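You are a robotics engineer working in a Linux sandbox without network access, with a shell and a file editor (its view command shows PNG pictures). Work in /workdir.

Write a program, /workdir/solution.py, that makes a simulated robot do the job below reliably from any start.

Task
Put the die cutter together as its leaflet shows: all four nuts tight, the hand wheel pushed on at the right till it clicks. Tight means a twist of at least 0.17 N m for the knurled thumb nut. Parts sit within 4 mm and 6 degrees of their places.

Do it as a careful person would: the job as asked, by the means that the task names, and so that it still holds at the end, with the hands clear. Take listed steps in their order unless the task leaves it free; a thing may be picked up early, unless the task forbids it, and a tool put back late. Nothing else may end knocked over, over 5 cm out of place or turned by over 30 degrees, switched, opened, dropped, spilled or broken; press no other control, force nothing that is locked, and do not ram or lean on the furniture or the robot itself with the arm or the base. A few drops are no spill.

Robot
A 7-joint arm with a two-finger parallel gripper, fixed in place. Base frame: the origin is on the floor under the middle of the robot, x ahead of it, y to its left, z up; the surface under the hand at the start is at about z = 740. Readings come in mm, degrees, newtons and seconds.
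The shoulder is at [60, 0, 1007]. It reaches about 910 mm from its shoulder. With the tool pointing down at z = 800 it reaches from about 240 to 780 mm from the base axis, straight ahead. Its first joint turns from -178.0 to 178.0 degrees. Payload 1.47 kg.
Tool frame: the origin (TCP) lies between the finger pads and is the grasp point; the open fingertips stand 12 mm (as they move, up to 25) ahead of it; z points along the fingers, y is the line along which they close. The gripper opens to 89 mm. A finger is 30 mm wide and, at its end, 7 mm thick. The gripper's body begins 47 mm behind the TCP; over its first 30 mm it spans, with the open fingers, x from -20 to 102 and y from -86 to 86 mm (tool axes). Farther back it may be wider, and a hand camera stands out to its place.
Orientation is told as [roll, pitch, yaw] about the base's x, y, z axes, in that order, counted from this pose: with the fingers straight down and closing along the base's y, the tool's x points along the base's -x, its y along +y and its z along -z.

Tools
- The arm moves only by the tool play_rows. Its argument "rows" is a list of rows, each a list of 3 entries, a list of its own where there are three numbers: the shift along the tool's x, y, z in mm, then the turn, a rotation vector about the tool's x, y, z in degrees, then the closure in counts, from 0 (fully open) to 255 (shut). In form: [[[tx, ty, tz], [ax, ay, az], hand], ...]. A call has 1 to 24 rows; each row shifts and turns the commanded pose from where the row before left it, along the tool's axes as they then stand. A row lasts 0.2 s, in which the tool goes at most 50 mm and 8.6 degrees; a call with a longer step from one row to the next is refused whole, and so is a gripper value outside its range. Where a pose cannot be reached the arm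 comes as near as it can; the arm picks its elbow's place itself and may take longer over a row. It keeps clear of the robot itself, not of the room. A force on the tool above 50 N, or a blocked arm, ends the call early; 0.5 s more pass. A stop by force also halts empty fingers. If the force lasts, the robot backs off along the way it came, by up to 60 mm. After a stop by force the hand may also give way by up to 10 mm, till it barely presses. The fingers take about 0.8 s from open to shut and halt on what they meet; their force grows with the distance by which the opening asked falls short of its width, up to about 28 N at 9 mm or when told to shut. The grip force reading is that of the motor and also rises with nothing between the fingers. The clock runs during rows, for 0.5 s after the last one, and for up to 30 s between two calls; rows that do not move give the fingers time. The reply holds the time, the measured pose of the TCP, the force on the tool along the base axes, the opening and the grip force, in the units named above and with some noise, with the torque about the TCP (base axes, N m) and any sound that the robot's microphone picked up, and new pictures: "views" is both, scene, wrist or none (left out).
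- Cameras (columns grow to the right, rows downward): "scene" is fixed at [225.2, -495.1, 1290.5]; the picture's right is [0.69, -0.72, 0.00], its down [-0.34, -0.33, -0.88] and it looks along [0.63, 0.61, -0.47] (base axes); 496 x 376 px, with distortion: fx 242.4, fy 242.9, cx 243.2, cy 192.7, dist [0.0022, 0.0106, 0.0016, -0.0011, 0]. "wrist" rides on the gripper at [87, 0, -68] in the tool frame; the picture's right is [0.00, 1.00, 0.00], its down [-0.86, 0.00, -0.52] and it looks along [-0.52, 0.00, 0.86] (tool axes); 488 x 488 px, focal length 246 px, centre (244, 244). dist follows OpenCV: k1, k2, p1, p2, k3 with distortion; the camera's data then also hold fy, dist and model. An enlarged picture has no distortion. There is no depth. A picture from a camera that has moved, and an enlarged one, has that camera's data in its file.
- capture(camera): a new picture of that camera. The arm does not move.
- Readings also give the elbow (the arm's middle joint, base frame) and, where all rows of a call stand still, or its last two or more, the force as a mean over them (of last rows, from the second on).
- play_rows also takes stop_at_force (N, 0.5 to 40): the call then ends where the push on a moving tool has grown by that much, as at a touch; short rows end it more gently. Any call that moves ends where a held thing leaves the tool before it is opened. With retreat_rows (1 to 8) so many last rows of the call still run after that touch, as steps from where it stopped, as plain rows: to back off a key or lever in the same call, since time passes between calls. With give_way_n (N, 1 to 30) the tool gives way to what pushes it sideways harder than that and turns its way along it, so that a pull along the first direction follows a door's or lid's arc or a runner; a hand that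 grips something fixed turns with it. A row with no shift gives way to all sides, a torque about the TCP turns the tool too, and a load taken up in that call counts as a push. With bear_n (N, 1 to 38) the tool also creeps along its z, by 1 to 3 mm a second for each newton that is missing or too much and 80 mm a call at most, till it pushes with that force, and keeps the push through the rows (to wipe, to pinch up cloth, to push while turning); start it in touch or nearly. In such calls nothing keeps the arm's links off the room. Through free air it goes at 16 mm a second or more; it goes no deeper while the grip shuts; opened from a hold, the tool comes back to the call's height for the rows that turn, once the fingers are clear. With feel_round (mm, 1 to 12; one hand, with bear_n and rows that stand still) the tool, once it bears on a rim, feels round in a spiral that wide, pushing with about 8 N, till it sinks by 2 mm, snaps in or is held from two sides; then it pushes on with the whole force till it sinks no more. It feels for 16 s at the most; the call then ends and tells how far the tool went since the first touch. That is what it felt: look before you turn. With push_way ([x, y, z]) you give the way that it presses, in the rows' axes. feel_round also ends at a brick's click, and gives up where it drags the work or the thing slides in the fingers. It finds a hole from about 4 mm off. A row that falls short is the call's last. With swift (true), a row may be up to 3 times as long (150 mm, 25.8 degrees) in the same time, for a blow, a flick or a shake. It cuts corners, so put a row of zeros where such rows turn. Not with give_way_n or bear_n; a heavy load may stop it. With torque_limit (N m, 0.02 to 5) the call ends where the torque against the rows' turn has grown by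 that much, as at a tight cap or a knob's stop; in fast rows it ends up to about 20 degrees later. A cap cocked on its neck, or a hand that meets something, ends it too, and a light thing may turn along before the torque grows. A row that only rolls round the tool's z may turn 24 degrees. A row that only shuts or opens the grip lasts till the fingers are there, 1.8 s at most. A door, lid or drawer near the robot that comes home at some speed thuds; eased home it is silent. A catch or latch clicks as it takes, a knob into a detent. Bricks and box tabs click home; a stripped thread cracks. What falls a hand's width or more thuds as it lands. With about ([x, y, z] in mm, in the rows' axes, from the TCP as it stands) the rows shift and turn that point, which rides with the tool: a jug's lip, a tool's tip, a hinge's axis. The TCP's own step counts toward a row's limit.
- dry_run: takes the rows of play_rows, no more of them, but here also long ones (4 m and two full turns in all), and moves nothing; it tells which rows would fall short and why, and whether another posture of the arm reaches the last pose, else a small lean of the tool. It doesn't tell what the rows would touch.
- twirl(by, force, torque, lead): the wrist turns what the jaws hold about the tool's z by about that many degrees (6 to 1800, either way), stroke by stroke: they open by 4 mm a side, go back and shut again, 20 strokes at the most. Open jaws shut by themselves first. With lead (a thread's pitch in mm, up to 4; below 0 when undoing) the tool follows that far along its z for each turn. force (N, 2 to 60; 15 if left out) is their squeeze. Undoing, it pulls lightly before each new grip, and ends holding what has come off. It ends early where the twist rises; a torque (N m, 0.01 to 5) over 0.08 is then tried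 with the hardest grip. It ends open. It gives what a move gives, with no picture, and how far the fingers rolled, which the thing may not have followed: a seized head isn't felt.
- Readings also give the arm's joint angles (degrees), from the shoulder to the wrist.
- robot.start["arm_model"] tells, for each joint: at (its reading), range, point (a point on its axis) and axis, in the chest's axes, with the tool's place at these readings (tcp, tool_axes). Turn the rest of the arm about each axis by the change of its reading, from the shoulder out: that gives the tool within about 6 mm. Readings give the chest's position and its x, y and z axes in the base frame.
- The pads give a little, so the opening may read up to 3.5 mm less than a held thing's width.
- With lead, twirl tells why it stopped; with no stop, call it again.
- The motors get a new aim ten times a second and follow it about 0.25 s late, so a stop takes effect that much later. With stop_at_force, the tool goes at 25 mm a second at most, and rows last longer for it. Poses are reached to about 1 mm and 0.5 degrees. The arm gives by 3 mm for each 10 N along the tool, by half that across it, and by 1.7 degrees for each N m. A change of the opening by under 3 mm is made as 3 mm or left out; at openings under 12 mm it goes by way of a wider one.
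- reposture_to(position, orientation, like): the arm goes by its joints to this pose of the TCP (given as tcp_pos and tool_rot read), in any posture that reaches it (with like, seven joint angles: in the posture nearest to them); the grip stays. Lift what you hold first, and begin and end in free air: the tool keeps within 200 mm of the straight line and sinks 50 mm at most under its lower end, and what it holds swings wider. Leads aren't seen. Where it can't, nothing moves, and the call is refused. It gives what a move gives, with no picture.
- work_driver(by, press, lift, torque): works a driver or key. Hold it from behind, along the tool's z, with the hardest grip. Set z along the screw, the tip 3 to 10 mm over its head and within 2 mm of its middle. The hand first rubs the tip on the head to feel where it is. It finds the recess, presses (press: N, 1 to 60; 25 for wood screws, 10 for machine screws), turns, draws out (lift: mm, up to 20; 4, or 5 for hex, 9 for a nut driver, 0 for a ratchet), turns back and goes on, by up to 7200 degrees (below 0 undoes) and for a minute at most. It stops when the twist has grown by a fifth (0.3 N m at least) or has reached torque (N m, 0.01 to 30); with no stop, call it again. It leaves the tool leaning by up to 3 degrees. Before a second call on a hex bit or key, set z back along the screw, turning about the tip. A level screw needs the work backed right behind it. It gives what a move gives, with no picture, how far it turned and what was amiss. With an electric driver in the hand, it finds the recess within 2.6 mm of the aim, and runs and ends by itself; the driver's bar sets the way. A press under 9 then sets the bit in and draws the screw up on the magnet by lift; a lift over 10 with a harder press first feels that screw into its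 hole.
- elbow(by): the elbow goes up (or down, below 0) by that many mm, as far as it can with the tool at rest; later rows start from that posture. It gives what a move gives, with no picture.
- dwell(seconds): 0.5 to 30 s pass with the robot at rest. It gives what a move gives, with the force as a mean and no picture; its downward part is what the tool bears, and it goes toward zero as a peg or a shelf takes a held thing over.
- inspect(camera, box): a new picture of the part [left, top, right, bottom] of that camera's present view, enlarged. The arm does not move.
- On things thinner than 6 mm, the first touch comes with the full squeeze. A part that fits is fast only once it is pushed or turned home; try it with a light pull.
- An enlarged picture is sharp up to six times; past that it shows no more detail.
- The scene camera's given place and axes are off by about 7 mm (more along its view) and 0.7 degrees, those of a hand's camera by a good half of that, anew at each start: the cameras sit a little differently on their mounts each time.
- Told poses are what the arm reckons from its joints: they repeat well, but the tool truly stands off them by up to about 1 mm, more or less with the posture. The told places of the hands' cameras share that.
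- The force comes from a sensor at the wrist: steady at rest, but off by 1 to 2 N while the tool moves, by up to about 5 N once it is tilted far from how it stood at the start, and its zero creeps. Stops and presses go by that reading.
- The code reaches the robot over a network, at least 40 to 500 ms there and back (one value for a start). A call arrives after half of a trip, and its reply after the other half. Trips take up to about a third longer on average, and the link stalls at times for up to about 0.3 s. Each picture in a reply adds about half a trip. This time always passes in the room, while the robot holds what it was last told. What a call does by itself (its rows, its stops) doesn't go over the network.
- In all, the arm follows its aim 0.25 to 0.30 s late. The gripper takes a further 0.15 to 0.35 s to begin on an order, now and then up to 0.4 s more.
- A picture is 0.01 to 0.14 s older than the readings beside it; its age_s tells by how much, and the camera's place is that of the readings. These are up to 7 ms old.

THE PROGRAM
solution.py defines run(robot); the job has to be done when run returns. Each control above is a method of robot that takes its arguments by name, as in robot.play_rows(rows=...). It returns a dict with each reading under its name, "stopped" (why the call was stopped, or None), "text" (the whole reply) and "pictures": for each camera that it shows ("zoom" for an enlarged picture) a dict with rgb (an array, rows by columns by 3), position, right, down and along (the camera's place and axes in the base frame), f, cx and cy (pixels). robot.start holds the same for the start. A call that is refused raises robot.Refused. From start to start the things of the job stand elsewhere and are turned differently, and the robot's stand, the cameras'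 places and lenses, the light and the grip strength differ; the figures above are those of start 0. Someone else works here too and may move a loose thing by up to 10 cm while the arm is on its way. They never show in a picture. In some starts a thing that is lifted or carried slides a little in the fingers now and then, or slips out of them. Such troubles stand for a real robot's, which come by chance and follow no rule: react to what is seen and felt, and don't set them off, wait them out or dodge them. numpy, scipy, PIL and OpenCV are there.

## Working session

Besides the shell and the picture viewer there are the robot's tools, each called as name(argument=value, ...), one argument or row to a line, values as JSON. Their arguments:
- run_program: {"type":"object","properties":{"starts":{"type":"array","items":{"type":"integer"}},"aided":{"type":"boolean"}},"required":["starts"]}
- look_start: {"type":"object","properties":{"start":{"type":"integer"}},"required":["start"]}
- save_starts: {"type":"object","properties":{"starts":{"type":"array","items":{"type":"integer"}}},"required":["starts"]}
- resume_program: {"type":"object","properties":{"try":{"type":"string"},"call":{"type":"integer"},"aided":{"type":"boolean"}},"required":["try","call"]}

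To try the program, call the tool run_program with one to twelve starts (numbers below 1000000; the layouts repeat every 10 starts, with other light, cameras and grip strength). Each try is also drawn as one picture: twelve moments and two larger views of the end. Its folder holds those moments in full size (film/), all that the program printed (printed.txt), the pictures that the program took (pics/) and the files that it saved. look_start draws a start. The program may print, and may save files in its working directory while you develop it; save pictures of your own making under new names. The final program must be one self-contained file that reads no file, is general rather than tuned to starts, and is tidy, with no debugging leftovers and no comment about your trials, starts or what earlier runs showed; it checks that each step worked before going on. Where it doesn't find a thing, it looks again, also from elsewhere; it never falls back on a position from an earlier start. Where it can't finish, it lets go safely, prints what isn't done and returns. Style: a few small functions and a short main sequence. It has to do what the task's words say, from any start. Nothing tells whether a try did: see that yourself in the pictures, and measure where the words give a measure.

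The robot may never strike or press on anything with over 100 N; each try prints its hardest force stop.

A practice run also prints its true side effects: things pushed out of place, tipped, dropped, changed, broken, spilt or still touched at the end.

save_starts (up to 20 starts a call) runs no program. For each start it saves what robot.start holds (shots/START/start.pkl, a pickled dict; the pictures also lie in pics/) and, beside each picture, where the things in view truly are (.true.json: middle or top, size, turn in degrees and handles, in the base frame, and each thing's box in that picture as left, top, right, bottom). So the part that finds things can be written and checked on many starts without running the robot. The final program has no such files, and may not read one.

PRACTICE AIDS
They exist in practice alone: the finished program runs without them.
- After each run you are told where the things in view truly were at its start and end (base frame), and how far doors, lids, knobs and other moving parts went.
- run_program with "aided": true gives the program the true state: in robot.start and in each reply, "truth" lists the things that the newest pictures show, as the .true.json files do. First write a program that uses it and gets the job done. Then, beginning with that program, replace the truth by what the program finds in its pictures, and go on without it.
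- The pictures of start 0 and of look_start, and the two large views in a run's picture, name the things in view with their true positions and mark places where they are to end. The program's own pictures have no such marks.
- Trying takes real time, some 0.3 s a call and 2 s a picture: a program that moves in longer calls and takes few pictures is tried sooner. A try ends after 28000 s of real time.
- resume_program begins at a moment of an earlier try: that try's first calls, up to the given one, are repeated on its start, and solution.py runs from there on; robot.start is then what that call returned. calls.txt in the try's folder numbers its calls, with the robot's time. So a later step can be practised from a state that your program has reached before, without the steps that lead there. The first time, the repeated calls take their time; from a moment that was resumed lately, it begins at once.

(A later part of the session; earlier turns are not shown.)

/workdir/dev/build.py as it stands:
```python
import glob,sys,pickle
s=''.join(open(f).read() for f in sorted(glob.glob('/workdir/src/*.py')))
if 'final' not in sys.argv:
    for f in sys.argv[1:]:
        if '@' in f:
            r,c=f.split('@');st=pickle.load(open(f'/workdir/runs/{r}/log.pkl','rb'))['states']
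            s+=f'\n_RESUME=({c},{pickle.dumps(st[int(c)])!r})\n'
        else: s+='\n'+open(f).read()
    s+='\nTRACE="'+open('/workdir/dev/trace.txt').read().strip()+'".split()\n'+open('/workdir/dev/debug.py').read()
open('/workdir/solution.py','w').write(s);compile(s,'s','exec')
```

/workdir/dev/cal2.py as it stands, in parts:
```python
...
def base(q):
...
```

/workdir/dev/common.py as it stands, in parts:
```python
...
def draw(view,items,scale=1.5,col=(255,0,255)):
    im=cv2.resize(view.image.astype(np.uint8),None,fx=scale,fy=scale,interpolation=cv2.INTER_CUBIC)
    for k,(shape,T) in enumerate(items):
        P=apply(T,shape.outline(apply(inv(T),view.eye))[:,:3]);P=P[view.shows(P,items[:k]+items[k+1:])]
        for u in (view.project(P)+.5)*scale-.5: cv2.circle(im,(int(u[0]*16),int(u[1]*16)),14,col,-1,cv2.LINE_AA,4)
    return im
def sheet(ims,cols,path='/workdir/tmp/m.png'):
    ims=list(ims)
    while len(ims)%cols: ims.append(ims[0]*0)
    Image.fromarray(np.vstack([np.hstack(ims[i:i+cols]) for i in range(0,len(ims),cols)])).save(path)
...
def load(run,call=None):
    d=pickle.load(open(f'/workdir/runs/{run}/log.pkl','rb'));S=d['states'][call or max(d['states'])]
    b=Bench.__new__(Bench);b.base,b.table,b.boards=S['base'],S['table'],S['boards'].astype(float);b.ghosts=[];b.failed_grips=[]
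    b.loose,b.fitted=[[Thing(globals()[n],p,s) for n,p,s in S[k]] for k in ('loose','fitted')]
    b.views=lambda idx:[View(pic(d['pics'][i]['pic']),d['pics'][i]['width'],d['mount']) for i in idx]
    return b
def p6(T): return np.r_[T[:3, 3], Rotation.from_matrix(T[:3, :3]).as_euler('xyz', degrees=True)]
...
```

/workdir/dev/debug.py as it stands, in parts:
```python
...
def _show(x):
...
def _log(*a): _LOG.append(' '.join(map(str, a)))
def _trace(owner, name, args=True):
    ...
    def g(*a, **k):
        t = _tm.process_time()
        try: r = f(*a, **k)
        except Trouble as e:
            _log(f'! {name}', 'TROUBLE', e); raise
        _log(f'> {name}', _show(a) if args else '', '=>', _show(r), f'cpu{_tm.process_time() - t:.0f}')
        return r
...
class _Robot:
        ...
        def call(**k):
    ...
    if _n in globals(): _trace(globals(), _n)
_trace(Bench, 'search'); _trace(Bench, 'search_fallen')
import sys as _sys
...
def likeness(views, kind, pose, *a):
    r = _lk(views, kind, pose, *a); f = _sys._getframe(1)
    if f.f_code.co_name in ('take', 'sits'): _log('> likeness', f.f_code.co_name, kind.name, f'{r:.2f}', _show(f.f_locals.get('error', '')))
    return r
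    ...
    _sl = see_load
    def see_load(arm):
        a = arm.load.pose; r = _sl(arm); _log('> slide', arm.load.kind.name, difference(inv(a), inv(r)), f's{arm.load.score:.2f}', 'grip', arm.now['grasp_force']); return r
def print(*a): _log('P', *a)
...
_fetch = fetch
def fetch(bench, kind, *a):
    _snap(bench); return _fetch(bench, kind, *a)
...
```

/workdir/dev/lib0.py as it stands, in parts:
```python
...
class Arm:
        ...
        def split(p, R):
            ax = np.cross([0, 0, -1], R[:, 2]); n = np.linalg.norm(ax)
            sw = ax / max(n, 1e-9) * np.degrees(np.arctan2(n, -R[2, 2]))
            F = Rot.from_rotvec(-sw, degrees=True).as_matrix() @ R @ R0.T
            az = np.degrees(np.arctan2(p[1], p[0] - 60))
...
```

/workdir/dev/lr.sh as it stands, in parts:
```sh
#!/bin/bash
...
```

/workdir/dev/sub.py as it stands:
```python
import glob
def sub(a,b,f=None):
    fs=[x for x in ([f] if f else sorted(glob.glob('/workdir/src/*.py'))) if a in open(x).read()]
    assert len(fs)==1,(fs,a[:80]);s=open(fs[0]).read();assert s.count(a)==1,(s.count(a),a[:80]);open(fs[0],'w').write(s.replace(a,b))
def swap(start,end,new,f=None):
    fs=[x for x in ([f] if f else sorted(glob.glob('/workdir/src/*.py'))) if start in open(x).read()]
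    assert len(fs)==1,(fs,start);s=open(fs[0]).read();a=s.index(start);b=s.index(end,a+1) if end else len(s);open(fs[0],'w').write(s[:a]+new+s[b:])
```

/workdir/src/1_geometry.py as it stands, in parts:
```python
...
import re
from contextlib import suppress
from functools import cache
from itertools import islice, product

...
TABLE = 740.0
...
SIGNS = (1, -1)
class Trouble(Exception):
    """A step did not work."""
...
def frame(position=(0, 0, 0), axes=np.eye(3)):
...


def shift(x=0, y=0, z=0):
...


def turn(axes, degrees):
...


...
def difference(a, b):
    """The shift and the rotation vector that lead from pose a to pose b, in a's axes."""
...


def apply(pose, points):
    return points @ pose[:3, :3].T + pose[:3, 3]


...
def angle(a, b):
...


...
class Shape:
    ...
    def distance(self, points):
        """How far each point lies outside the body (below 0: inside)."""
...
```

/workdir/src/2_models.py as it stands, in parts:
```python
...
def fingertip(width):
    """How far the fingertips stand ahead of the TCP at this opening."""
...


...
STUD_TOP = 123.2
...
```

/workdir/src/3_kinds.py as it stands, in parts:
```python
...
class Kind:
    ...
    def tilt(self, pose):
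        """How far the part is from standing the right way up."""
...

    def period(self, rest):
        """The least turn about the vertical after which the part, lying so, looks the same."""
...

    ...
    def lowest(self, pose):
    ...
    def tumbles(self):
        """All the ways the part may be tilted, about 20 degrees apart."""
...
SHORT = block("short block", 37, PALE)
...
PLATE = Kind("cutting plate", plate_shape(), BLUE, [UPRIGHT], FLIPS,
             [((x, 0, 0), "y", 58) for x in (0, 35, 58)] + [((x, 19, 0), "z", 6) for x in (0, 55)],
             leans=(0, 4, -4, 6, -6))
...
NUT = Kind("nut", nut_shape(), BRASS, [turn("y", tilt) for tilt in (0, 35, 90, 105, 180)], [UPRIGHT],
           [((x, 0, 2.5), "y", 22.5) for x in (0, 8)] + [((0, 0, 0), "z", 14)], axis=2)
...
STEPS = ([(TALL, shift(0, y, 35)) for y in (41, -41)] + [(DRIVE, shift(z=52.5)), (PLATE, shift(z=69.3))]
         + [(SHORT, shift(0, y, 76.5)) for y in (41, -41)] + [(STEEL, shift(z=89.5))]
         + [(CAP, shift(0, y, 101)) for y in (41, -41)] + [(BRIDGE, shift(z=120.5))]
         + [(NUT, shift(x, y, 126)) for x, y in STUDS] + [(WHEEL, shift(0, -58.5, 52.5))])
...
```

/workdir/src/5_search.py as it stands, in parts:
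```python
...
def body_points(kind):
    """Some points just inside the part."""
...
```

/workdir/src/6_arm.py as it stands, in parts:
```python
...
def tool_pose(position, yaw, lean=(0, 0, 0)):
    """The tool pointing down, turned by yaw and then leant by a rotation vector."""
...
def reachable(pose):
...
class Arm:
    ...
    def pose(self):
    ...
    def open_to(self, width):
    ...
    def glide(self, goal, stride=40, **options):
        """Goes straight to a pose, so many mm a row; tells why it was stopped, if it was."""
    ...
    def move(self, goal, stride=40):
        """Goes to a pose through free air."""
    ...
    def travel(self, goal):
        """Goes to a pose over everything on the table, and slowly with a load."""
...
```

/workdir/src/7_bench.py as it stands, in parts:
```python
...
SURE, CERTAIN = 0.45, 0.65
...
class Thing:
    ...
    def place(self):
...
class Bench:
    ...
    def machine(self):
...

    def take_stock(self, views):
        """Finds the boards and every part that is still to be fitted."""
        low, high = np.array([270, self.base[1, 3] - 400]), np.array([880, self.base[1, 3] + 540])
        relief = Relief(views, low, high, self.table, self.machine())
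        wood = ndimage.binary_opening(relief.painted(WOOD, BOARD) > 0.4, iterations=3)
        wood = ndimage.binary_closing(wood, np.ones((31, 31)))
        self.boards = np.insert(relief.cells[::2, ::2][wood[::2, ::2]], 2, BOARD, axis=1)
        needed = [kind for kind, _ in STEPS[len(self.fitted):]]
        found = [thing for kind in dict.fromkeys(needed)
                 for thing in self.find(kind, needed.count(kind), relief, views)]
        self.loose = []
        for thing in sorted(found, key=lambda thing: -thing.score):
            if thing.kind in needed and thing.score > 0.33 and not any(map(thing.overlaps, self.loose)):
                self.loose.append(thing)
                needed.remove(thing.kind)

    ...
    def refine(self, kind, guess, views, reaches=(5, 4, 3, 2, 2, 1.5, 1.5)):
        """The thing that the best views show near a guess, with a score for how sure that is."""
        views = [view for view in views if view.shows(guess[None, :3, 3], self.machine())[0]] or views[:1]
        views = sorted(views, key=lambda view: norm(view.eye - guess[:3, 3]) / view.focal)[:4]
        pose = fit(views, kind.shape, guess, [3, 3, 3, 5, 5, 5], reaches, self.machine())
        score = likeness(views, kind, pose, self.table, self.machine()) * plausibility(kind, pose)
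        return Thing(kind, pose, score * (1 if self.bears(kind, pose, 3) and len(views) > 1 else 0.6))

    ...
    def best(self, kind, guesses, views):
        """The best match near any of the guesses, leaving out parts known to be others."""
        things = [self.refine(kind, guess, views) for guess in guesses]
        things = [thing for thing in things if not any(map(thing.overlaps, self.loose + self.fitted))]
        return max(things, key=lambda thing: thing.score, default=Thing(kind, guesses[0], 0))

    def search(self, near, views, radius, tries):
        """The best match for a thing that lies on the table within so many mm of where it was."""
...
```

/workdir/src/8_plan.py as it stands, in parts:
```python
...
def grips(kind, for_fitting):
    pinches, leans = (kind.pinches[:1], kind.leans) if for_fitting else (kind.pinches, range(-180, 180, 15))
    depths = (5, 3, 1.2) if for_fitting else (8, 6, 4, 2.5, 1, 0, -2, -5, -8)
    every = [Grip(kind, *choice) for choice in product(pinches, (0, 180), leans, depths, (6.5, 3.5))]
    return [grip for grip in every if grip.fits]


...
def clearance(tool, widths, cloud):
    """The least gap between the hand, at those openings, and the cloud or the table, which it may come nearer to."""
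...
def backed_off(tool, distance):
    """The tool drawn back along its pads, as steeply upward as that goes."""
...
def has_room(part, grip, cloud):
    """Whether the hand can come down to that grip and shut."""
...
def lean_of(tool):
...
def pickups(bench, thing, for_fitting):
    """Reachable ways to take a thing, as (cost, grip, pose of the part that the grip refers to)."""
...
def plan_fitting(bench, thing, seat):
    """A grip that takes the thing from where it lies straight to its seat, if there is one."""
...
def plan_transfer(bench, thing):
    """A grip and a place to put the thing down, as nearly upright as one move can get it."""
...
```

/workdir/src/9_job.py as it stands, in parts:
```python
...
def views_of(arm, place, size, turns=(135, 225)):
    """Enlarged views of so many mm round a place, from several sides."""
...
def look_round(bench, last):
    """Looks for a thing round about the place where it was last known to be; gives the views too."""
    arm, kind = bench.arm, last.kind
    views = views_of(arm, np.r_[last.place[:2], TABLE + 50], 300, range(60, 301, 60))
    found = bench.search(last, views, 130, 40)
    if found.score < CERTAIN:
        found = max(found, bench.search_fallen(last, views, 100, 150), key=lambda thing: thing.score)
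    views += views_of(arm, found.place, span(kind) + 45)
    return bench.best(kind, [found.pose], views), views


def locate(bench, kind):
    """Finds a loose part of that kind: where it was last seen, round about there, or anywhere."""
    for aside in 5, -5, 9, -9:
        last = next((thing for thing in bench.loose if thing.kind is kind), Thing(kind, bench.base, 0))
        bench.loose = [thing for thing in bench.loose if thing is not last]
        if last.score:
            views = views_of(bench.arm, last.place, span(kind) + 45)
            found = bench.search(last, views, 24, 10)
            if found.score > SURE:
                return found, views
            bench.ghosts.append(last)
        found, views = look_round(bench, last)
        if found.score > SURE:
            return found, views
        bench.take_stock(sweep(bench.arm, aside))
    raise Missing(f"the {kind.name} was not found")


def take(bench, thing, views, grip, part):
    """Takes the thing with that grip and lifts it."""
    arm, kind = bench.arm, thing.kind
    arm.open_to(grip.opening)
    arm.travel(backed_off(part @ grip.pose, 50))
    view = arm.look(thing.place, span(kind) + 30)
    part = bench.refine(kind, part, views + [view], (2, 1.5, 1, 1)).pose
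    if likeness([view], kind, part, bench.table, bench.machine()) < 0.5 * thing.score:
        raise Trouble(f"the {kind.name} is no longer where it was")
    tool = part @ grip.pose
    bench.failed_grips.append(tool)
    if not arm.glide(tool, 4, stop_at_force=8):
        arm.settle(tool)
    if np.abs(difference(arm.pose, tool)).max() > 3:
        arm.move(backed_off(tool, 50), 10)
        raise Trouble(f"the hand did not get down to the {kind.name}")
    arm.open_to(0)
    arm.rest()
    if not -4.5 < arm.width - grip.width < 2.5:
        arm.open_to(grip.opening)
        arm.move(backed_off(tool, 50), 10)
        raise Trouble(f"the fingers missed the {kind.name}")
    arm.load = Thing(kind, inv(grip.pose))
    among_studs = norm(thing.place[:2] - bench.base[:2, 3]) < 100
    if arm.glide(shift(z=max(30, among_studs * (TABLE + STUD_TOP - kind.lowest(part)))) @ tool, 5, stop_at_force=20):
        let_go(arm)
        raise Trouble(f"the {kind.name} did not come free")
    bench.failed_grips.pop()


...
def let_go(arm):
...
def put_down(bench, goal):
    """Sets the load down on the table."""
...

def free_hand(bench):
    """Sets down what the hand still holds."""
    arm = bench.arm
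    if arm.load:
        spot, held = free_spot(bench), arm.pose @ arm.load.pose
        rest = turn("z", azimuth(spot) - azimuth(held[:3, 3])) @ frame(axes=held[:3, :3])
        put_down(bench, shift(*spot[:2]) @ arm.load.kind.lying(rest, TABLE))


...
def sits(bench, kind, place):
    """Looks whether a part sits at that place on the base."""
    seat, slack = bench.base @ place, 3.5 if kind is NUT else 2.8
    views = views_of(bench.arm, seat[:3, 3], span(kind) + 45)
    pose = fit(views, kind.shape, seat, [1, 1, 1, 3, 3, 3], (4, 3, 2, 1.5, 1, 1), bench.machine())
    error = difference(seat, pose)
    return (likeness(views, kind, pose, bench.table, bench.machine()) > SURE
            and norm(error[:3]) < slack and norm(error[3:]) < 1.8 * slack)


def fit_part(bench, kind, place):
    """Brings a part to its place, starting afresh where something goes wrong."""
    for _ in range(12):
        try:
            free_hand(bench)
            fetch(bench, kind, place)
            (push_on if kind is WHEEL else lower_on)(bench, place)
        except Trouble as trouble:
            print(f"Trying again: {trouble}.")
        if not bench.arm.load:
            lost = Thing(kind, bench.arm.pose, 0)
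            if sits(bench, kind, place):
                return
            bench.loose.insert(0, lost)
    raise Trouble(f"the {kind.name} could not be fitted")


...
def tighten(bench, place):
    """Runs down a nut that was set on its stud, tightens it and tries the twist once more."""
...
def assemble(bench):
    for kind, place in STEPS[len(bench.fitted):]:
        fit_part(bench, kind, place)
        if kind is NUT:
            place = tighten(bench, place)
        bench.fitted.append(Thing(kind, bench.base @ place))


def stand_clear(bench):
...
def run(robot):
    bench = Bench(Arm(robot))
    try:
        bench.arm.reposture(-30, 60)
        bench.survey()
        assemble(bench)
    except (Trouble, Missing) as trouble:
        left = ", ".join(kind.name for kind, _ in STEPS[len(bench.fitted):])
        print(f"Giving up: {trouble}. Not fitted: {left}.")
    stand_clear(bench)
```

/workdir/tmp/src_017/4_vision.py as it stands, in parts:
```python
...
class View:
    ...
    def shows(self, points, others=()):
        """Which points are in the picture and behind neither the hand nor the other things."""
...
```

```bash
cd /workdir; cat > dev/t11.py <<'E'
exec(open('/workdir/dev/common.py').read())
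D=[(load(f'018_start{r}',c),idx,T) for r,c,idx,T in pickle.load(open('tmp/nuts.pkl','rb'))]
print([round(NUT.tilt(r)) for r in NUT.tumbles()])
for step,reaches,second in ((24,(3,2,1.5,1,1,.7),(2,1.5,1,1,.7)),(30,(3,2,1.5,1),(3,2,1.5,1,1,.7)),(30,(4,3,2,1.5,1),(5,4,3,2,2,1.5,1.5))):
  rng=np.random.default_rng(0)
  VS=[turn('z',yaw)@rest for rest in NUT.tumbles() for yaw in range(0,NUT.period(rest),step)];print(step,reaches,len(VS))
  for b,idx,T0 in D:
    V=b.views(idx);t=time.time();g=shift(*T0[:3,3]+rng.normal(0,1.3,3))
    T=sorted([b.refine(NUT,g@R,V,reaches) for R in VS],key=lambda t:-t.score)
    first=T[0]
    T=sorted([b.refine(NUT,t.pose,V,second) for t in T[:8]],key=lambda t:-t.score)
    wrong=max([t.score for t in T if angle(t.pose[:3,2],T0[:3,2])>25],default=0)
    print('  ',round(NUT.tilt(T0)),f'{first.score:.2f} {angle(first.pose[:3,2],T0[:3,2]):.0f} > {T[0].score:.2f} {angle(T[0].pose[:3,2],T0[:3,2]):.0f}d {norm(T[0].place-T0[:3,3]):.1f}mm w{wrong:.2f} {time.time()-t:.0f}s',end=';')
  print()
E
python dev/t11.py
```

```text
[0, 90, 180, 20, 40, 60, 110, 130, 150]
24 (3, 2, 1.5, 1, 1, 0.7) 107
   89 0.74 6 > 0.72 6d 0.6mm w0.45 10s;   89 0.66 4 > 0.75 2d 0.3mm w0.45 11s;   31 0.77 2 > 0.77 1d 0.9mm w0.50 11s;   164 0.74 10 > 0.75 9d 1.1mm w0.49 9s;   89 0.56 2 > 0.69 3d 0.2mm w0.37 8s;   0 0.84 1 > 0.85 2d 0.4mm w0.00 9s;   177 0.72 2 > 0.73 2d 1.1mm w0.49 10s;   178 0.42 2 > 0.43 2d 1.0mm w0.39 4s;   2 0.84 2 > 0.86 1d 0.4mm w0.00 7s;   3 0.82 4 > 0.81 4d 0.8mm w0.00 7s;
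30 (3, 2, 1.5, 1) 86
   89 0.70 7 > 0.71 6d 0.6mm w0.43 6s;   89 0.63 6 > 0.75 2d 0.3mm w0.44 6s;   31 0.78 1 > 0.80 1d 0.8mm w0.46 7s;   164 0.62 10 > 0.76 9d 1.2mm w0.45 5s;   89 0.41 3 > 0.69 3d 0.2mm w0.39 5s;   0 0.84 1 > 0.85 1d 0.4mm w0.47 6s;   177 0.73 2 > 0.73 2d 1.1mm w0.46 5s;   178 0.43 2 > 0.42 3d 0.7mm w0.41 4s;   2 0.83 2 > 0.84 2d 0.6mm w0.00 5s;   3 0.82 3 > 0.82 4d 0.8mm w0.00 4s;
30 (4, 3, 2, 1.5, 1) 86
   89 0.72 7 > 0.73 6d 0.6mm w0.42 6s;   89 0.64 5 > 0.73 3d 0.5mm w0.42 7s;   31 0.79 0 > 0.80 1d 0.7mm w0.53 7s;   164 0.75 10 > 0.76 10d 1.1mm w0.68 5s;   89 0.71 3 > 0.70 3d 0.2mm w0.45 6s;   0 0.84 1 > 0.84 1d 0.3mm w0.00 5s;   177 0.73 2 > 0.73 2d 1.1mm w0.48 7s;   178 0.43 2 > 0.43 3d 0.5mm w0.40 4s;   2 0.84 2 > 0.84 1d 0.5mm w0.00 7s;   3 0.82 3 > 0.83 3d 1.0mm w0.00 7s;
```

```bash
cd /workdir; python - <<'E'
import sys;sys.path.insert(0,'dev')
from sub import *
sub('''        views = [view for view in views if view.shows(guess[None, :3, 3], self.machine())[0]] or views[:1]
''','''        inside = apply(guess, body_points(kind)[:9])
        views = [view for view in views if view.shows(inside, self.machine()).sum() > 3] or views[:1]
''')
sub('''        things = [self.refine(kind, guess, views) for guess in guesses]
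        things = [thing for thing in things if not any(map(thing.overlaps, self.loose + self.fitted))]
        return max(things, key=lambda thing: thing.score, default=Thing(kind, guesses[0], 0))
''','''        alike = [thing for thing in self.loose + self.fitted if thing.kind.paint is kind.paint]
        things = [self.refine(kind, guess, views) for guess in guesses]
        things = [thing for thing in things if not any(map(thing.overlaps, alike))]
        return max(things, key=lambda thing: thing.score, default=Thing(kind, guesses[0], 0))

    def make_sure(self, thing, views):
        """The thing as close views show it. A doubtful nut, which is much the same all round, is tried every way up."""
        kind, guesses = thing.kind, [thing.pose]
        if kind is NUT and thing.score < CERTAIN + 0.05:
            tries = [self.refine(kind, shift(*thing.place) @ turn("z", yaw) @ rest, views, (3, 2, 1.5, 1))
                     for rest in kind.tumbles() for yaw in range(0, kind.period(rest), 24)]
            guesses += [other.pose for other in sorted(tries, key=lambda other: -other.score)[:8]]
        return self.best(kind, guesses, views)
''')
sub('''    return bench.best(kind, [found.pose], views), views
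''','''    return bench.make_sure(found, views), views
''')
sub('''            found = bench.search(last, views, 24, 10)
''','''            found = bench.make_sure(bench.search(last, views, 24, 10), views)
''')
E
bash dev/lr.sh 018_start103 | head -50;  python dev/lv.py 018_start103 | cut -c1-200
```

```text
#142 P INJECTED machine 30 step 1 tall block.
 > search => tall block[628 -69 759 101 -7 -179]s0.59 cpu5
 > search_fallen => tall block[628 -70 760 107 -10 -179]s0.85 cpu160
 > look_round => (tall block[628 -70 760 107 -10 -179]s0.87 ) cpu166
 > plan_transfer => (grip(w76 b11 [0 12 0 90 90 0 ]) [628 -70 760 107 -10 -179] [390 150 747 90 0 24]) cpu18
#302 P INJECTED machine 49 step 2 drive roller.
 > search => drive roller[607 -97 762 -0 -0 17]s0.37 cpu3
 > search_fallen => drive roller[610 -63 791 -89 -49 -99 ]s0.20 cpu27
 > look_round => (drive roller[605 -98 761 1 0 15 ]s0.53 ) cpu30
 > plan_transfer => (grip(w28 b10 [-0 -22 16 180 0 -90 ]) [605 -98 761 1 0 15 ] [390 150 754 0 0 24]) cpu5
#415 P INJECTED machine 83 step 3 cutting plate.
 > search => cutting plate[750 191 744 -1 -0 60]s0.31 cpu8
 > search_fallen => cutting plate[694 175 754 18 2 -28]s0.74 cpu81
 > look_round => (cutting plate[694 175 754 18 2 -28]s0.00 ) cpu90
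 > plan_transfer => None cpu17
#519 P the cutting plate cannot be reached.
 > search => cutting plate[694 175 751 -13 -0 151 ]s0.77 cpu5
 > look_round => (cutting plate[694 175 751 -14 -0 150]s0.72 ) cpu5
 > plan_transfer => None cpu11
#546 P the cutting plate cannot be reached.
 > search => cutting plate[694 175 751 -13 -0 150]s0.74 cpu5
 > look_round => (cutting plate[694 175 751 -14 -0 151 ]s0.73 ) cpu5
 > plan_transfer => None cpu10
#573 P the cutting plate cannot be reached.
 > search => cutting plate[694 175 751 -13 -0 151 ]s0.75 cpu7
 > look_round => (cutting plate[694 175 751 -15 -0 151 ]s0.72 ) cpu7
 > plan_transfer => None cpu11
#600 P the cutting plate cannot be reached.
 > search => cutting plate[694 175 750 -13 -0 150]s0.77 cpu6
 > look_round => (cutting plate[694 175 751 -14 -0 151 ]s0.69 ) cpu6
 > plan_transfer => None cpu9
#629 P the cutting plate cannot be reached.
 > search => cutting plate[694 175 751 -13 -0 151 ]s0.76 cpu5
 > look_round => (cutting plate[694 175 752 -18 -0 150]s0.90 ) cpu5
 > plan_transfer => None cpu11
#656 P the cutting plate cannot be reached.
 > search => cutting plate[695 175 751 -13 -0 150]s0.76 cpu4
 > look_round => (cutting plate[694 175 751 -15 -0 151 ]s0.69 ) cpu5
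 > plan_transfer => None cpu9
#683 P the cutting plate cannot be reached.
 > search => cutting plate[694 175 751 -13 -0 151 ]s0.73 cpu4
 > look_round => (cutting plate[694 175 751 -15 -0 151 ]s0.72 ) cpu5
 > plan_transfer => None cpu10
#710 P the cutting plate cannot be reached.
 > search => cutting plate[694 175 751 -13 -0 151 ]s0.75 cpu5
 > look_round => (cutting plate[694 175 751 -14 -0 151 ]s0.71 ) cpu6
 > plan_transfer => None cpu9
#737 P the cutting plate cannot be reached.
 > search => cutting plate[694 175 750 -13 -0 151 ]s0.74 cpu5
 > look_round => (cutting plate[694 175 751 -15 -0 151 ]s0.68 ) cpu5
150 TALL 1 pic 38 [586.  28.] [((615.0, 121.0, 775.0), 90.0, 0), ((630.0, -71.0, 760.0), -119.0, 107)]
311 DRIVE 2 pic 65 [632.  35.] [((608.0, -105.0, 762.0), 15.0, 90)]
424 PLATE 3 pic 86 [657. 151.] [((695.0, 175.0, 752.0), 61.0, 162)]
526 PLATE 3 pic 117 [656. 197.] [((695.0, 175.0, 752.0), 61.0, 162)]
553 PLATE 3 pic 126 [656. 198.] [((695.0, 175.0, 752.0), 61.0, 162)]
580 PLATE 3 pic 135 [657. 198.] [((695.0, 175.0, 752.0), 61.0, 162)]
609 PLATE 3 pic 144 [657. 198.] [((695.0, 175.0, 752.0), 61.0, 162)]
636 PLATE 3 pic 153 [655. 198.] [((695.0, 175.0, 752.0), 61.0, 162)]
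663 PLATE 3 pic 162 [656. 198.] [((695.0, 175.0, 752.0), 61.0, 162)]
690 PLATE 3 pic 171 [656. 198.] [((695.0, 175.0, 752.0), 61.0, 162)]
717 PLATE 3 pic 180 [656. 198.] [((695.0, 175.0, 752.0), 61.0, 162)]
744 PLATE 3 pic 189 [656. 198.] [((695.0, 175.0, 752.0), 61.0, 162)]
771 PLATE 3 pic 198 [655. 198.] [((695.0, 175.0, 752.0), 61.0, 162)]
```

```bash
cd /workdir; python - <<'E'
exec(open('/workdir/dev/common.py').read())
b=load('018_start103',526);V=b.views([119,122,123])
print([(t.kind.name,t.place.round()) for t in b.loose if norm(t.place-(694,175,750))<130])
T=frame((694.5,175,752))@turn('xyz',(-18,0,150))
sheet([draw(v,[(PLATE.shape,T)]+[(t.kind.shape,t.pose) for t in b.loose[1:] if norm(t.place-T[:3,3])<130],1.1) for v in V],3)
E
```

```text
[('cap', array([739., 194., 756.]))]
```

View /workdir/tmp/m.png

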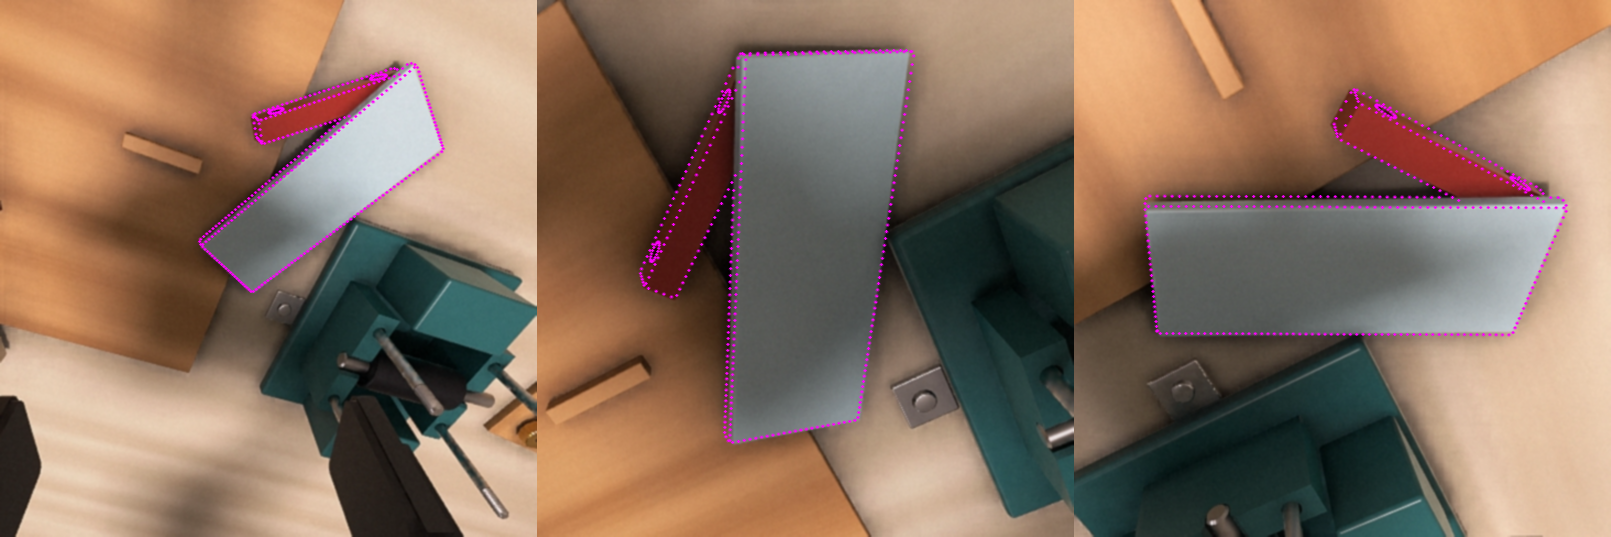

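```bash
cd /workdir; cat > dev/track.py <<'E'
# track.py RUN NAME: how a thing's true place changed
import pickle,sys,re
d=pickle.load(open(f'runs/{sys.argv[1]}/log.pkl','rb'));call={};c=0
for l in open(f'runs/{sys.argv[1]}/log.txt'):
    if l.startswith('  #'): c=l.split()[0]
    if l.startswith('  view'): call[int(l.split()[1])]=c
last=None
for i,p in enumerate(d['pics']):
    T=[(t['centre'],t.get('yaw'),t.get('tilt')) for t in p['truth'] or [] if sys.argv[2] in t['name'] and 'centre' in t]
    if T and T!=last: print(i,call[i],T);last=T
E
python dev/track.py 018_start101 'cutting plate'; for r in 100 102 104 105; do echo $r; python dev/track.py 018_start$r 'cutting plate' | tail -4; done; grep -E '^P' runs/018_start101/log.txt | tail -8
```

```text
0 #3 [([735.0, 170.0, 759.0], -90.0, 0)]
64 #309 [([708.0, 58.0, 752.0], -122.0, 9)]
74 #348 [([360.0, 190.0, 793.0], -58.0, 0)]
75 #359 [([360.0, 191.0, 743.0], -58.0, 0)]
78 #380 [([447.0, 123.0, 743.0], -68.0, 0)]
88 #422 [([615.0, -19.0, 881.0], -90.0, 1)]
90 #437 [([616.0, -20.0, 809.0], -90.0, 0)]
207 #1084 [([630.0, -22.0, 809.0], -96.0, 0)]
100
0 #3 [([701.0, 204.0, 759.0], -89.0, 0)]
50 #227 [([565.0, 30.0, 881.0], -90.0, 3)]
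52 #242 [([565.0, 30.0, 809.0], -89.0, 0)]
102
0 #3 [([729.0, 270.0, 759.0], -90.0, 0)]
94 #424 [([615.0, 80.0, 880.0], -90.0, 0)]
96 #439 [([615.0, 79.0, 809.0], -90.0, 0)]
104
79 #338 [([362.0, 71.0, 791.0], -77.0, 1)]
80 #349 [([362.0, 72.0, 743.0], -77.0, 0)]
83 #367 [([566.0, -69.0, 880.0], -90.0, 0)]
85 #382 [([565.0, -70.0, 809.0], -90.0, 0)]
105
78 #380 [([424.0, 285.0, 747.0], -95.0, 3)]
88 #419 [([564.0, -19.0, 880.0], -90.0, 0)]
90 #434 [([565.0, -19.0, 809.0], -89.0, 0)]
248 #1324 [([565.0, -19.0, 809.0], -90.0, 0)]
P Trying again: INJECTED machine 39 step 9 bridge.
P Trying again: INJECTED table 0 step 10 nut.
P Trying again: the nut slipped out of the fingers.
P Trying again: the nut slipped out of the fingers.
P Trying again: the nut is no longer where it was.
P Trying again: the nut slipped out of the fingers.
P Trying again: the nut slipped out of the fingers.
P Trying again: INJECTED machine 73 step 14 hand wheel.
```

```bash
cd /workdir; python - <<'E'
import sys;sys.path.insert(0,'dev')
from sub import *
sub('from contextlib import suppress\n','from contextlib import suppress\nfrom copy import copy\n')
sub('''    def take_stock(self, views):''','''    def without(self, kind):
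        """The same bench, but for the fitted parts of that kind."""
        other = copy(self)
        other.fitted = [thing for thing in self.fitted if thing.kind is not kind]
        return other

    def take_stock(self, views):''')
sub('''def take(bench, thing, views, grip, part):
    """Takes the thing with that grip and lifts it."""''','''def take(bench, thing, views, grip, part):
    """Takes hold of the thing with that grip, after a last look at it."""''')
swap('''    among_studs = norm(thing.place''','''def see_load''','''

def lift(bench):
    """Lifts what the hand has just taken off the table, or out from between the studs."""
    arm, kind, held = bench.arm, bench.arm.load.kind, bench.arm.pose @ bench.arm.load.pose
    among_studs = norm(held[:2, 3] - bench.base[:2, 3]) < 100
    rise = max(30, among_studs * (TABLE + STUD_TOP - kind.lowest(held)))
    if arm.glide(shift(z=rise) @ arm.pose, 5, stop_at_force=20):
        let_go(arm)
        raise Trouble(f"the {kind.name} did not come free")
    bench.failed_grips.pop()


''')
swap('''def fetch(bench''','''def free_hand''','''def shove(bench, thing):
    """Pushes a thing that the fingers cannot get round toward where there is more room."""
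    arm, (tool, push) = bench.arm, plan_shove(bench, thing)
    arm.open_to(0)
    arm.travel(backed_off(tool, 50))
    if not arm.glide(tool, 4, stop_at_force=5):
        arm.glide(push @ tool, 3, stop_at_force=6)
    arm.move(shift(*-0.1 * push[:3, 3]) @ arm.pose, 10)
    arm.move(backed_off(arm.pose, 50), 10)
    bench.loose.insert(0, Thing(thing.kind, push @ thing.pose))


def fetch(bench, kind, place):
    """Gets a part into the hand, ready for its place, if need be by way of a free spot on the table."""
    for _ in range(6):
        thing, views = locate(bench, kind)
        plan = plan_fitting(bench, thing, bench.base @ place) or plan_transfer(bench, thing)
        if not plan:
            shove(bench, thing)
            continue
        grip, part, goal = plan
        take(bench, thing, views, grip, part)
        lift(bench)
        if goal is None:
            return
        put_down(bench, goal)
    raise Trouble(f"the {kind.name} could not be stood upright")


''')
open('src/8_plan.py','a').write('''

def plan_shove(bench, thing):
    """A pose of the shut fingers low beside the thing, and the shift that pushes it into the most room."""
    cloud, skin, options = bench.cloud(thing.place), apply(thing.pose, thing.kind.shape.skin()), []
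    for yaw, side, depth in product(range(0, 360, 15), SIGNS, (4, 8, 14, 22)):
        across, along = (skin - thing.place).dot(turn("z", yaw)[:3, :2] * side).T
        front, way = np.abs(across) < 15, side * turn("z", yaw)[:3, 1]
        start = thing.place + way * (along[front].min() - 18)
        tool = tool_pose((*start[:2], skin[front, 2].max() - depth + fingertip(0)), yaw)
        path = [shift(*way * distance) @ tool for distance in (0, 20, 45)] + [backed_off(tool, 25)]
        if all(reachable(pose) and clearance(pose, [0], cloud) > 1.5 for pose in path):
            gaps = thing.kind.shape.distance(apply(inv(thing.pose), cloud - 35 * way))
            options.append((np.maximum(15 - gaps, 0).sum() - 5 * depth, tool, shift(*45 * way)))
    if not options:
        raise Trouble(f"the {thing.kind.name} cannot be reached")
    return min(options, key=lambda option: option[0])[1:]


def plan_slide(bench, thing, seat):
    """A grip that has room both where the thing lies and at its seat close by."""
    cloud = bench.cloud(thing.place)
    for _, grip, part in sorted(pickups(bench, thing, False), key=lambda option: option[0]):
        goal = seat @ inv(thing.pose) @ part
        if reachable(goal @ grip.pose) and has_room(part, grip, cloud) and has_room(goal, grip, cloud):
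            return grip, part, goal
    raise Trouble(f"the {thing.kind.name} cannot be put straight")
''')
sub('''def fit_part(bench, kind, place):
    """Brings a part to its place, starting afresh where something goes wrong."""
    for _ in range(12):
        try:
            free_hand(bench)
''','''def straighten_plate(bench):
    """Slides the plate, which lies loose between the rollers, back to its place if something has shifted it."""
    arm, rest, seat = bench.arm, bench.without(PLATE), bench.base @ dict(STEPS)[PLATE]
    guesses = [seat @ shift(x) @ turn("z", yaw) for x, yaw in product(range(-48, 49, 8), (-8, 0, 8))]
    for _ in range(5):
        views = views_of(arm, seat[:3, 3], 220, (90, 180, 270))
        plate = rest.best(PLATE, guesses, views)
        if plate.score > SURE and is_near(plate.pose, seat, 2.8):
            return
        if plate.score > SURE:
            with suppress(Trouble):
                grip, part, goal = plan_slide(rest, plate, seat)
                take(rest, plate, views, grip, part)
                arm.glide(shift(z=0.5) @ goal @ grip.pose, 1, stop_at_force=15)
                let_go(arm)
    raise Trouble("the cutting plate is not at its place")


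def fit_part(bench, kind, place):
    """Brings a part to its place, starting afresh where something goes wrong."""
    for attempt in range(12):
        try:
            free_hand(bench)
            if kind is SHORT and attempt % 3 == 2:
                straighten_plate(bench)
''')
sub('''    seat, slack = bench.base @ place, 3.5 if kind is NUT else 2.8
''','''    seat = bench.base @ place
''')
sub('''    error = difference(seat, pose)
    return (likeness(views, kind, pose, bench.table, bench.machine()) > SURE
            and norm(error[:3]) < slack and norm(error[3:]) < 1.8 * slack)
''','''    return (likeness(views, kind, pose, bench.table, bench.machine()) > SURE
            and is_near(pose, seat, 3.5 if kind is NUT else 2.8))
''')
sub('''def apply(pose, points):''','''def is_near(a, b, slack):
    """Whether two poses differ by less than so many mm, and by less than 1.8 times as many degrees."""
    return norm(difference(a, b)[:3]) < slack and norm(difference(a, b)[3:]) < 1.8 * slack


def apply(pose, points):''')
sub('''        bench.fitted.append(Thing(kind, bench.base @ place))
''','''        bench.fitted.append(Thing(kind, bench.base @ place))
    straighten_plate(bench)
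''')
sub('''Not fitted: {left}.")''','''Not fitted: {left or 'none'}.")''')
sub('''    if f.f_code.co_name in ('take', 'sits'): _log('> likeness', f.f_code.co_name, kind.name, f'{r:.2f}', _show(f.f_locals.get('error', '')))''',
'''    if f.f_code.co_name in ('take', 'sits'): _log('> likeness', f.f_code.co_name, kind.name, f'{r:.2f}', _show(difference(f.f_locals['seat'], pose)) if 'seat' in f.f_locals else '')''','dev/debug.py')
sub("_trace(Bench, 'search'); ","_trace(Bench, 'search'); _trace(Bench, 'make_sure'); _trace(Bench, 'best', False); ",'dev/debug.py')
E
echo "find_base plan_fitting plan_transfer plan_shove plan_slide take see_load line_up put_down lower_on sink sits twirl tighten push_on locate look_round straighten_plate" > dev/trace.txt
python - <<'E'
exec(open('/workdir/dev/common.py').read())
b=load('018_start103',526);b.loose=b.loose[1:]
T=frame((694.5,175,752))@turn('xyz',(-18,0,150));t=time.time()
tool,push=plan_shove(b,Thing(PLATE,T));print(p6(tool),p6(push),time.time()-t)
b=load('018_start101');print(len(b.fitted),p6(b.base))
r=b.without(PLATE);seat=b.base@dict(STEPS)[PLATE]
for T in seat@shift(15,-2)@turn('z',-6),seat@shift(-15,-2)@turn('z',6),seat@shift(5,0),seat@shift(-5,3),seat@shift(0,4.5),seat@shift(-40,0),seat@turn('z',7):
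    t=time.time()
    try: g,p,goal=plan_slide(r,Thing(PLATE,T),seat);print(g.width,round(g.bite,1),p6(g.pose),p6(p@g.pose),time.time()-t)
    except Trouble as e: print(e)
E
grep '^= state' runs/018_start101/log.txt | tail -3
```

```text
[628.74 240.76 774.07 180.     0.    45.  ] [ 31.82 -31.82   0.     0.     0.     0.  ] 0.6541459560394287
15 [615.49 -20.03 739.98   0.    -0.     0.04]
the cutting plate cannot be put straight
58 4.0 [ 64.01   0.    22.44 180.   -15.   180.  ] [ 536.82  -28.78  831.72 -180.    -15.      6.04] 3.303435802459717
58 4.0 [ 64.01   0.   -22.44   0.   -15.     0.  ] [ 684.49  -19.99  831.73 -180.     15.      0.04] 2.5369179248809814
58 4.0 [ 64.01  -0.   -22.44   0.    15.   180.  ] [ 546.47  -17.08  831.72 -180.    -15.      0.04] 2.6530635356903076
58 4.0 [ 64.01   0.   -22.44   0.   -15.     0.  ] [ 679.49  -15.49  831.73 -180.     15.      0.04] 2.5910580158233643
58 4.0 [ 64.01  -0.   -22.44   0.    15.   180.  ] [ 511.47  -20.1   831.72 -180.    -15.      0.04] 2.932011842727661
58 4.0 [ 64.01  -0.    22.44 180.    15.    -0.  ] [ 679.01  -12.19  831.73 -180.     15.      7.04] 2.493180751800537
= state 1940 14
= state 1992 14
= state 2045 15
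```

```bash
cd /workdir; python - <<'E'
import sys;sys.path.insert(0,'dev')
from sub import *
sub('(8, 6, 4, 2.5, 1, 0, -2, -5, -8)','(8, 6, 4, 2.5, 1.2, 0, -2, -5, -8)')
exec(open('/workdir/dev/common.py').read())
b=load('018_start101')
r=b.without(PLATE);seat=b.base@dict(STEPS)[PLATE]
for T in seat@shift(15,-2)@turn('z',-6),seat@shift(-15,-2)@turn('z',6),seat@shift(5,0),seat@shift(40,0),seat@shift(0,4.5),seat@turn('z',7):
    t=time.time()
    try: g,p,goal=plan_slide(r,Thing(PLATE,T),seat);print(g.width,round(g.bite,1),p6(g.pose),p6(p@g.pose),time.time()-t)
    except Trouble as e: print(e)
E
cat > dev/short.py <<'E'
# practice only: stop after so many more parts
def assemble(bench):
    for kind, place in STEPS[len(bench.fitted):][:MORE]:
        fit_part(bench, kind, place)
        if kind is NUT:
            place = tighten(bench, place)
        bench.fitted.append(Thing(kind, bench.base @ place))
    straighten_plate(bench)
MORE = 1
E
python dev/build.py dev/short.py 018_start103@526; head -3 runs/018_start103/calls.txt; sed -n 526,528p runs/018_start103/calls.txt | cut -c1-150
```

```text
the cutting plate cannot be put straight
58 4.0 [ 64.01   0.    22.44 180.   -15.   180.  ] [ 536.82  -28.78  831.72 -180.    -15.      6.04] 5.143102645874023
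58 4.0 [ 64.01   0.   -22.44   0.   -15.     0.  ] [ 684.49  -19.99  831.73 -180.     15.      0.04] 4.208023309707642
the cutting plate cannot be put straight
58 4.0 [ 64.01   0.   -22.44   0.   -15.     0.  ] [ 679.49  -15.49  831.73 -180.     15.      0.04] 4.600970983505249
58 4.0 [ 64.01  -0.    22.44 180.    15.    -0.  ] [ 679.01  -12.19  831.73 -180.     15.      7.04] 3.207322835922241
1 5.0 s reposture_to
2 6.4 s play_rows
3 7.2 s play_rows
526 927.6 s inspect
527 932.6 s play_rows
528 933.5 s play_rows
```

```bash
cd /workdir; python - <<'E'
exec(open('/workdir/dev/common.py').read())
b=load('018_start101')
r=b.without(PLATE);seat=b.base@dict(STEPS)[PLATE];cloud=r.cloud(seat[:3,3])
th=Thing(PLATE,seat@shift(15,-2)@turn('z',-6))
for c,g,part in sorted(pickups(r,th,False),key=lambda o:o[0]):
    tool=part@g.pose
    if tool[0,3]>660 and lean_of(tool)<20 and g.width>50 and g.bite<6:
        goal=seat@inv(th.pose)@tool
        print(round(c),g.opening,round(g.bite,1),p6(tool),[round(clearance(backed_off(T,d),(g.width,g.opening),cloud),1) for T in (tool,goal) for d in (0,12,30,50)])
E
```

```text
-33 71 5.5 [ 665.29  -25.66  828.02 -180.     -0.     -5.96] [np.float64(-5.8), np.float64(-3.4), np.float64(-3.4), np.float64(-3.4), np.float64(-10.0), np.float64(-8.4), np.float64(-7.0), np.float64(-4.2)]
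-33 71 5.5 [ 665.29  -25.66  828.02 -180.     -0.     -5.96] [np.float64(-5.8), np.float64(-3.4), np.float64(-3.4), np.float64(-3.4), np.float64(-10.0), np.float64(-8.4), np.float64(-7.0), np.float64(-4.2)]
-30 71 5.5 [ 688.17  -28.05  828.02 -180.     -0.     -5.96] [np.float64(0.6), np.float64(5.0), np.float64(5.0), np.float64(5.0), np.float64(-0.3), np.float64(1.8), np.float64(4.8), np.float64(4.8)]
-30 71 5.5 [ 688.17  -28.05  828.02 -180.     -0.     -5.96] [np.float64(0.6), np.float64(5.0), np.float64(5.0), np.float64(5.0), np.float64(-0.3), np.float64(1.8), np.float64(4.8), np.float64(4.8)]
-29 71 4.2 [ 665.29  -25.66  829.32 -180.     -0.     -5.96] [np.float64(-5.7), np.float64(-3.4), np.float64(-3.4), np.float64(-3.4), np.float64(-9.9), np.float64(-8.4), np.float64(-7.0), np.float64(-3.4)]
-29 71 4.2 [ 665.29  -25.66  829.32 -180.     -0.     -5.96] [np.float64(-5.7), np.float64(-3.4), np.float64(-3.4), np.float64(-3.4), np.float64(-9.9), np.float64(-8.4), np.float64(-7.0), np.float64(-3.4)]
-26 71 4.2 [ 688.17  -28.05  829.32 -180.     -0.     -5.96] [np.float64(1.9), np.float64(5.0), np.float64(5.0), np.float64(5.0), np.float64(-0.3), np.float64(1.8), np.float64(4.8), np.float64(4.8)]
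-26 71 4.2 [ 688.17  -28.05  829.32 -180.     -0.     -5.96] [np.float64(1.9), np.float64(5.0), np.float64(5.0), np.float64(5.0), np.float64(-0.3), np.float64(1.8), np.float64(4.8), np.float64(4.8)]
-24 65 5.5 [ 665.29  -25.66  828.02 -180.     -0.     -5.96] [np.float64(-5.8), np.float64(-3.4), np.float64(-3.4), np.float64(-3.4), np.float64(-10.0), np.float64(-8.5), np.float64(-7.0), np.float64(-4.2)]
-24 65 5.5 [ 665.29  -25.66  828.02 -180.     -0.     -5.96] [np.float64(-5.8), np.float64(-3.4), np.float64(-3.4), np.float64(-3.4), np.float64(-10.0), np.float64(-8.5), np.float64(-7.0), np.float64(-4.2)]
-21 65 5.5 [ 688.17  -28.05  828.02 -180.     -0.     -5.96] [np.float64(0.6), np.float64(5.0), np.float64(5.0), np.float64(5.0), np.float64(-0.3), np.float64(1.8), np.float64(4.9), np.float64(4.9)]
-21 65 5.5 [ 688.17  -28.05  828.02 -180.     -0.     -5.96] [np.float64(0.6), np.float64(5.0), np.float64(5.0), np.float64(5.0), np.float64(-0.3), np.float64(1.8), np.float64(4.9), np.float64(4.9)]
-20 65 4.2 [ 665.29  -25.66  829.32 -180.     -0.     -5.96] [np.float64(-5.7), np.float64(-3.4), np.float64(-3.4), np.float64(-3.4), np.float64(-9.9), np.float64(-8.5), np.float64(-7.0), np.float64(-3.3)]
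-20 65 4.2 [ 665.29  -25.66  829.32 -180.     -0.     -5.96] [np.float64(-5.7), np.float64(-3.4), np.float64(-3.4), np.float64(-3.4), np.float64(-9.9), np.float64(-8.5), np.float64(-7.0), np.float64(-3.3)]
-17 65 4.2 [ 688.17  -28.05  829.32 -180.     -0.     -5.96] [np.float64(1.9), np.float64(5.0), np.float64(5.0), np.float64(5.0), np.float64(-0.3), np.float64(1.8), np.float64(4.9), np.float64(4.9)]
-17 65 4.2 [ 688.17  -28.05  829.32 -180.     -0.     -5.96] [np.float64(1.9), np.float64(5.0), np.float64(5.0), np.float64(5.0), np.float64(-0.3), np.float64(1.8), np.float64(4.9), np.float64(4.9)]
-13 71 5.2 [ 670.76  -26.23  829.8  -179.99   15.     -5.96] [np.float64(-3.1), np.float64(-3.1), np.float64(-3.1), np.float64(-3.4), np.float64(-5.8), np.float64(-6.2), np.float64(-7.0), np.float64(-3.4)]
-13 71 5.2 [ 670.76  -26.23  829.8  -179.99   15.     -5.96] [np.float64(-3.1), np.float64(-3.1), np.float64(-3.1), np.float64(-3.4), np.float64(-5.8), np.float64(-6.2), np.float64(-7.0), np.float64(-3.4)]
-11 71 5.5 [ 682.7   -27.47  829.8  -179.99  -15.     -5.96] [np.float64(-4.9), np.float64(0.2), np.float64(5.0), np.float64(5.0), np.float64(-6.3), np.float64(-5.5), np.float64(-2.6), np.float64(2.3)]
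-11 71 5.5 [ 682.7   -27.47  829.8  -179.99  -15.     -5.96] [np.float64(-4.9), np.float64(0.2), np.float64(5.0), np.float64(5.0), np.float64(-6.3), np.float64(-5.5), np.float64(-2.6), np.float64(2.3)]
-7 71 4.0 [ 682.19  -27.42  831.73 -179.99  -15.     -5.96] [np.float64(-4.7), np.float64(0.2), np.float64(5.0), np.float64(5.0), np.float64(-5.9), np.float64(-3.9), np.float64(-2.6), np.float64(2.3)]
-7 71 4.0 [ 682.19  -27.42  831.73 -179.99  -15.     -5.96] [np.float64(-4.7), np.float64(0.2), np.float64(5.0), np.float64(5.0), np.float64(-5.9), np.float64(-3.9), np.float64(-2.6), np.float64(2.3)]
-4 65 5.2 [ 670.76  -26.23  829.8  -179.99   15.     -5.96] [np.float64(-3.1), np.float64(-3.1), np.float64(-3.1), np.float64(-3.4), np.float64(-5.8), np.float64(-6.2), np.float64(-7.0), np.float64(-3.3)]
-4 65 5.2 [ 670.76  -26.23  829.8  -179.99   15.     -5.96] [np.float64(-3.1), np.float64(-3.1), np.float64(-3.1), np.float64(-3.4), np.float64(-5.8), np.float64(-6.2), np.float64(-7.0), np.float64(-3.3)]
-2 65 5.5 [ 682.7   -27.47  829.8  -179.99  -15.     -5.96] [np.float64(-4.9), np.float64(0.2), np.float64(5.0), np.float64(5.0), np.float64(-6.3), np.float64(-5.5), np.float64(-2.1), np.float64(2.5)]
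-2 65 5.5 [ 682.7   -27.47  829.8  -179.99  -15.     -5.96] [np.float64(-4.9), np.float64(0.2), np.float64(5.0), np.float64(5.0), np.float64(-6.3), np.float64(-5.5), np.float64(-2.1), np.float64(2.5)]
2 65 4.0 [ 682.19  -27.42  831.73 -179.99  -15.     -5.96] [np.float64(-4.7), np.float64(0.2), np.float64(5.0), np.float64(5.0), np.float64(-6.0), np.float64(-3.9), np.float64(-2.1), np.float64(2.5)]
2 65 4.0 [ 682.19  -27.42  831.73 -179.99  -15.     -5.96] [np.float64(-4.7), np.float64(0.2), np.float64(5.0), np.float64(5.0), np.float64(-6.0), np.float64(-3.9), np.float64(-2.1), np.float64(2.5)]
```

```bash
cd /workdir; python - <<'E'
import sys;sys.path.insert(0,'dev')
from sub import *
sub('for x in (0, 35, 58)]','for x in (0, 35, 62)]')
exec(open('/workdir/dev/common.py').read())
b=load('018_start101')
r=b.without(PLATE);seat=b.base@dict(STEPS)[PLATE]
for T in seat@shift(15,-2)@turn('z',-6),seat@shift(-15,-2)@turn('z',6),seat@shift(5,0),seat@shift(40,0),seat@shift(0,4.5),seat@turn('z',7):
    t=time.time()
    try: g,p,goal=plan_slide(r,Thing(PLATE,T),seat);print(g.width,round(g.bite,1),p6(g.pose),p6(p@g.pose),time.time()-t)
    except Trouble as e: print(e)
E
python dev/build.py dev/short.py 018_start103@526
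```

```text
58 4.2 [ 62.     0.   -20.03   0.     0.     0.  ] [ 692.15  -28.46  829.32 -180.     -0.     -5.96] 9.187810897827148
58 4.2 [ 62.     0.    20.03 180.     0.   180.  ] [ 538.83  -28.57  829.31 -180.     -0.      6.04] 2.478973865509033
58 4.2 [ 62.     0.   -20.03   0.     0.     0.  ] [ 682.48  -19.99  829.32 -180.     -0.      0.04] 2.296841859817505
58 4.2 [ 62.     0.   -20.03   0.     0.     0.  ] [ 717.48  -19.96  829.32 -180.     -0.      0.04] 2.162097454071045
58 4.2 [ 62.     0.   -20.03   0.     0.     0.  ] [ 677.48  -15.49  829.32 -180.     -0.      0.04] 2.1451358795166016
the cutting plate cannot be put straight
```

resume_program(
  try="018_start103",
  call=526,
  aided=true,
)

```text
start 103: the program ran to its end; ended at 1165 s after 133 calls; force stops 0; side effects: none; picture: runs/019_start103/film.png
truly, at the start (base frame, mm): tall bearing block middle [436.0, -32.0, 763.0], turned 100.0 degrees; tall bearing block middle [478.0, 161.0, 763.0], turned 103.0 degrees; short bearing block middle [547.0, 364.0, 766.0], turned 112.0 degrees; short bearing block middle [461.0, 481.0, 758.0], turned 3.0 degrees; bearing cap middle [661.0, 373.0, 754.0], turned 106.0 degrees; bearing cap middle [701.0, 187.0, 751.0], turned -159.0 degrees; cutting plate middle [735.0, 270.0, 759.0], turned -90.0 degrees; top bridge middle [815.0, 367.0, 761.0], turned -14.0 degrees; black drive roller middle [717.0, -168.0, 762.0], turned -8.0 degrees; steel top roller middle [782.0, -170.0, 762.0], turned -8.0 degrees; hand wheel middle [645.0, -160.0, 775.0], turned -81.0 degrees; knurled thumb nut middle [586.0, -87.0, 755.0], turned 82.0 degrees; knurled thumb nut middle [566.0, -131.0, 755.0], turned 137.0 degrees; knurled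 thumb nut middle [413.0, -101.0, 747.0], turned 106.0 degrees; knurled thumb nut middle [545.0, -240.0, 750.0], turned 4.0 degrees
truly, at the end (base frame, mm):
```

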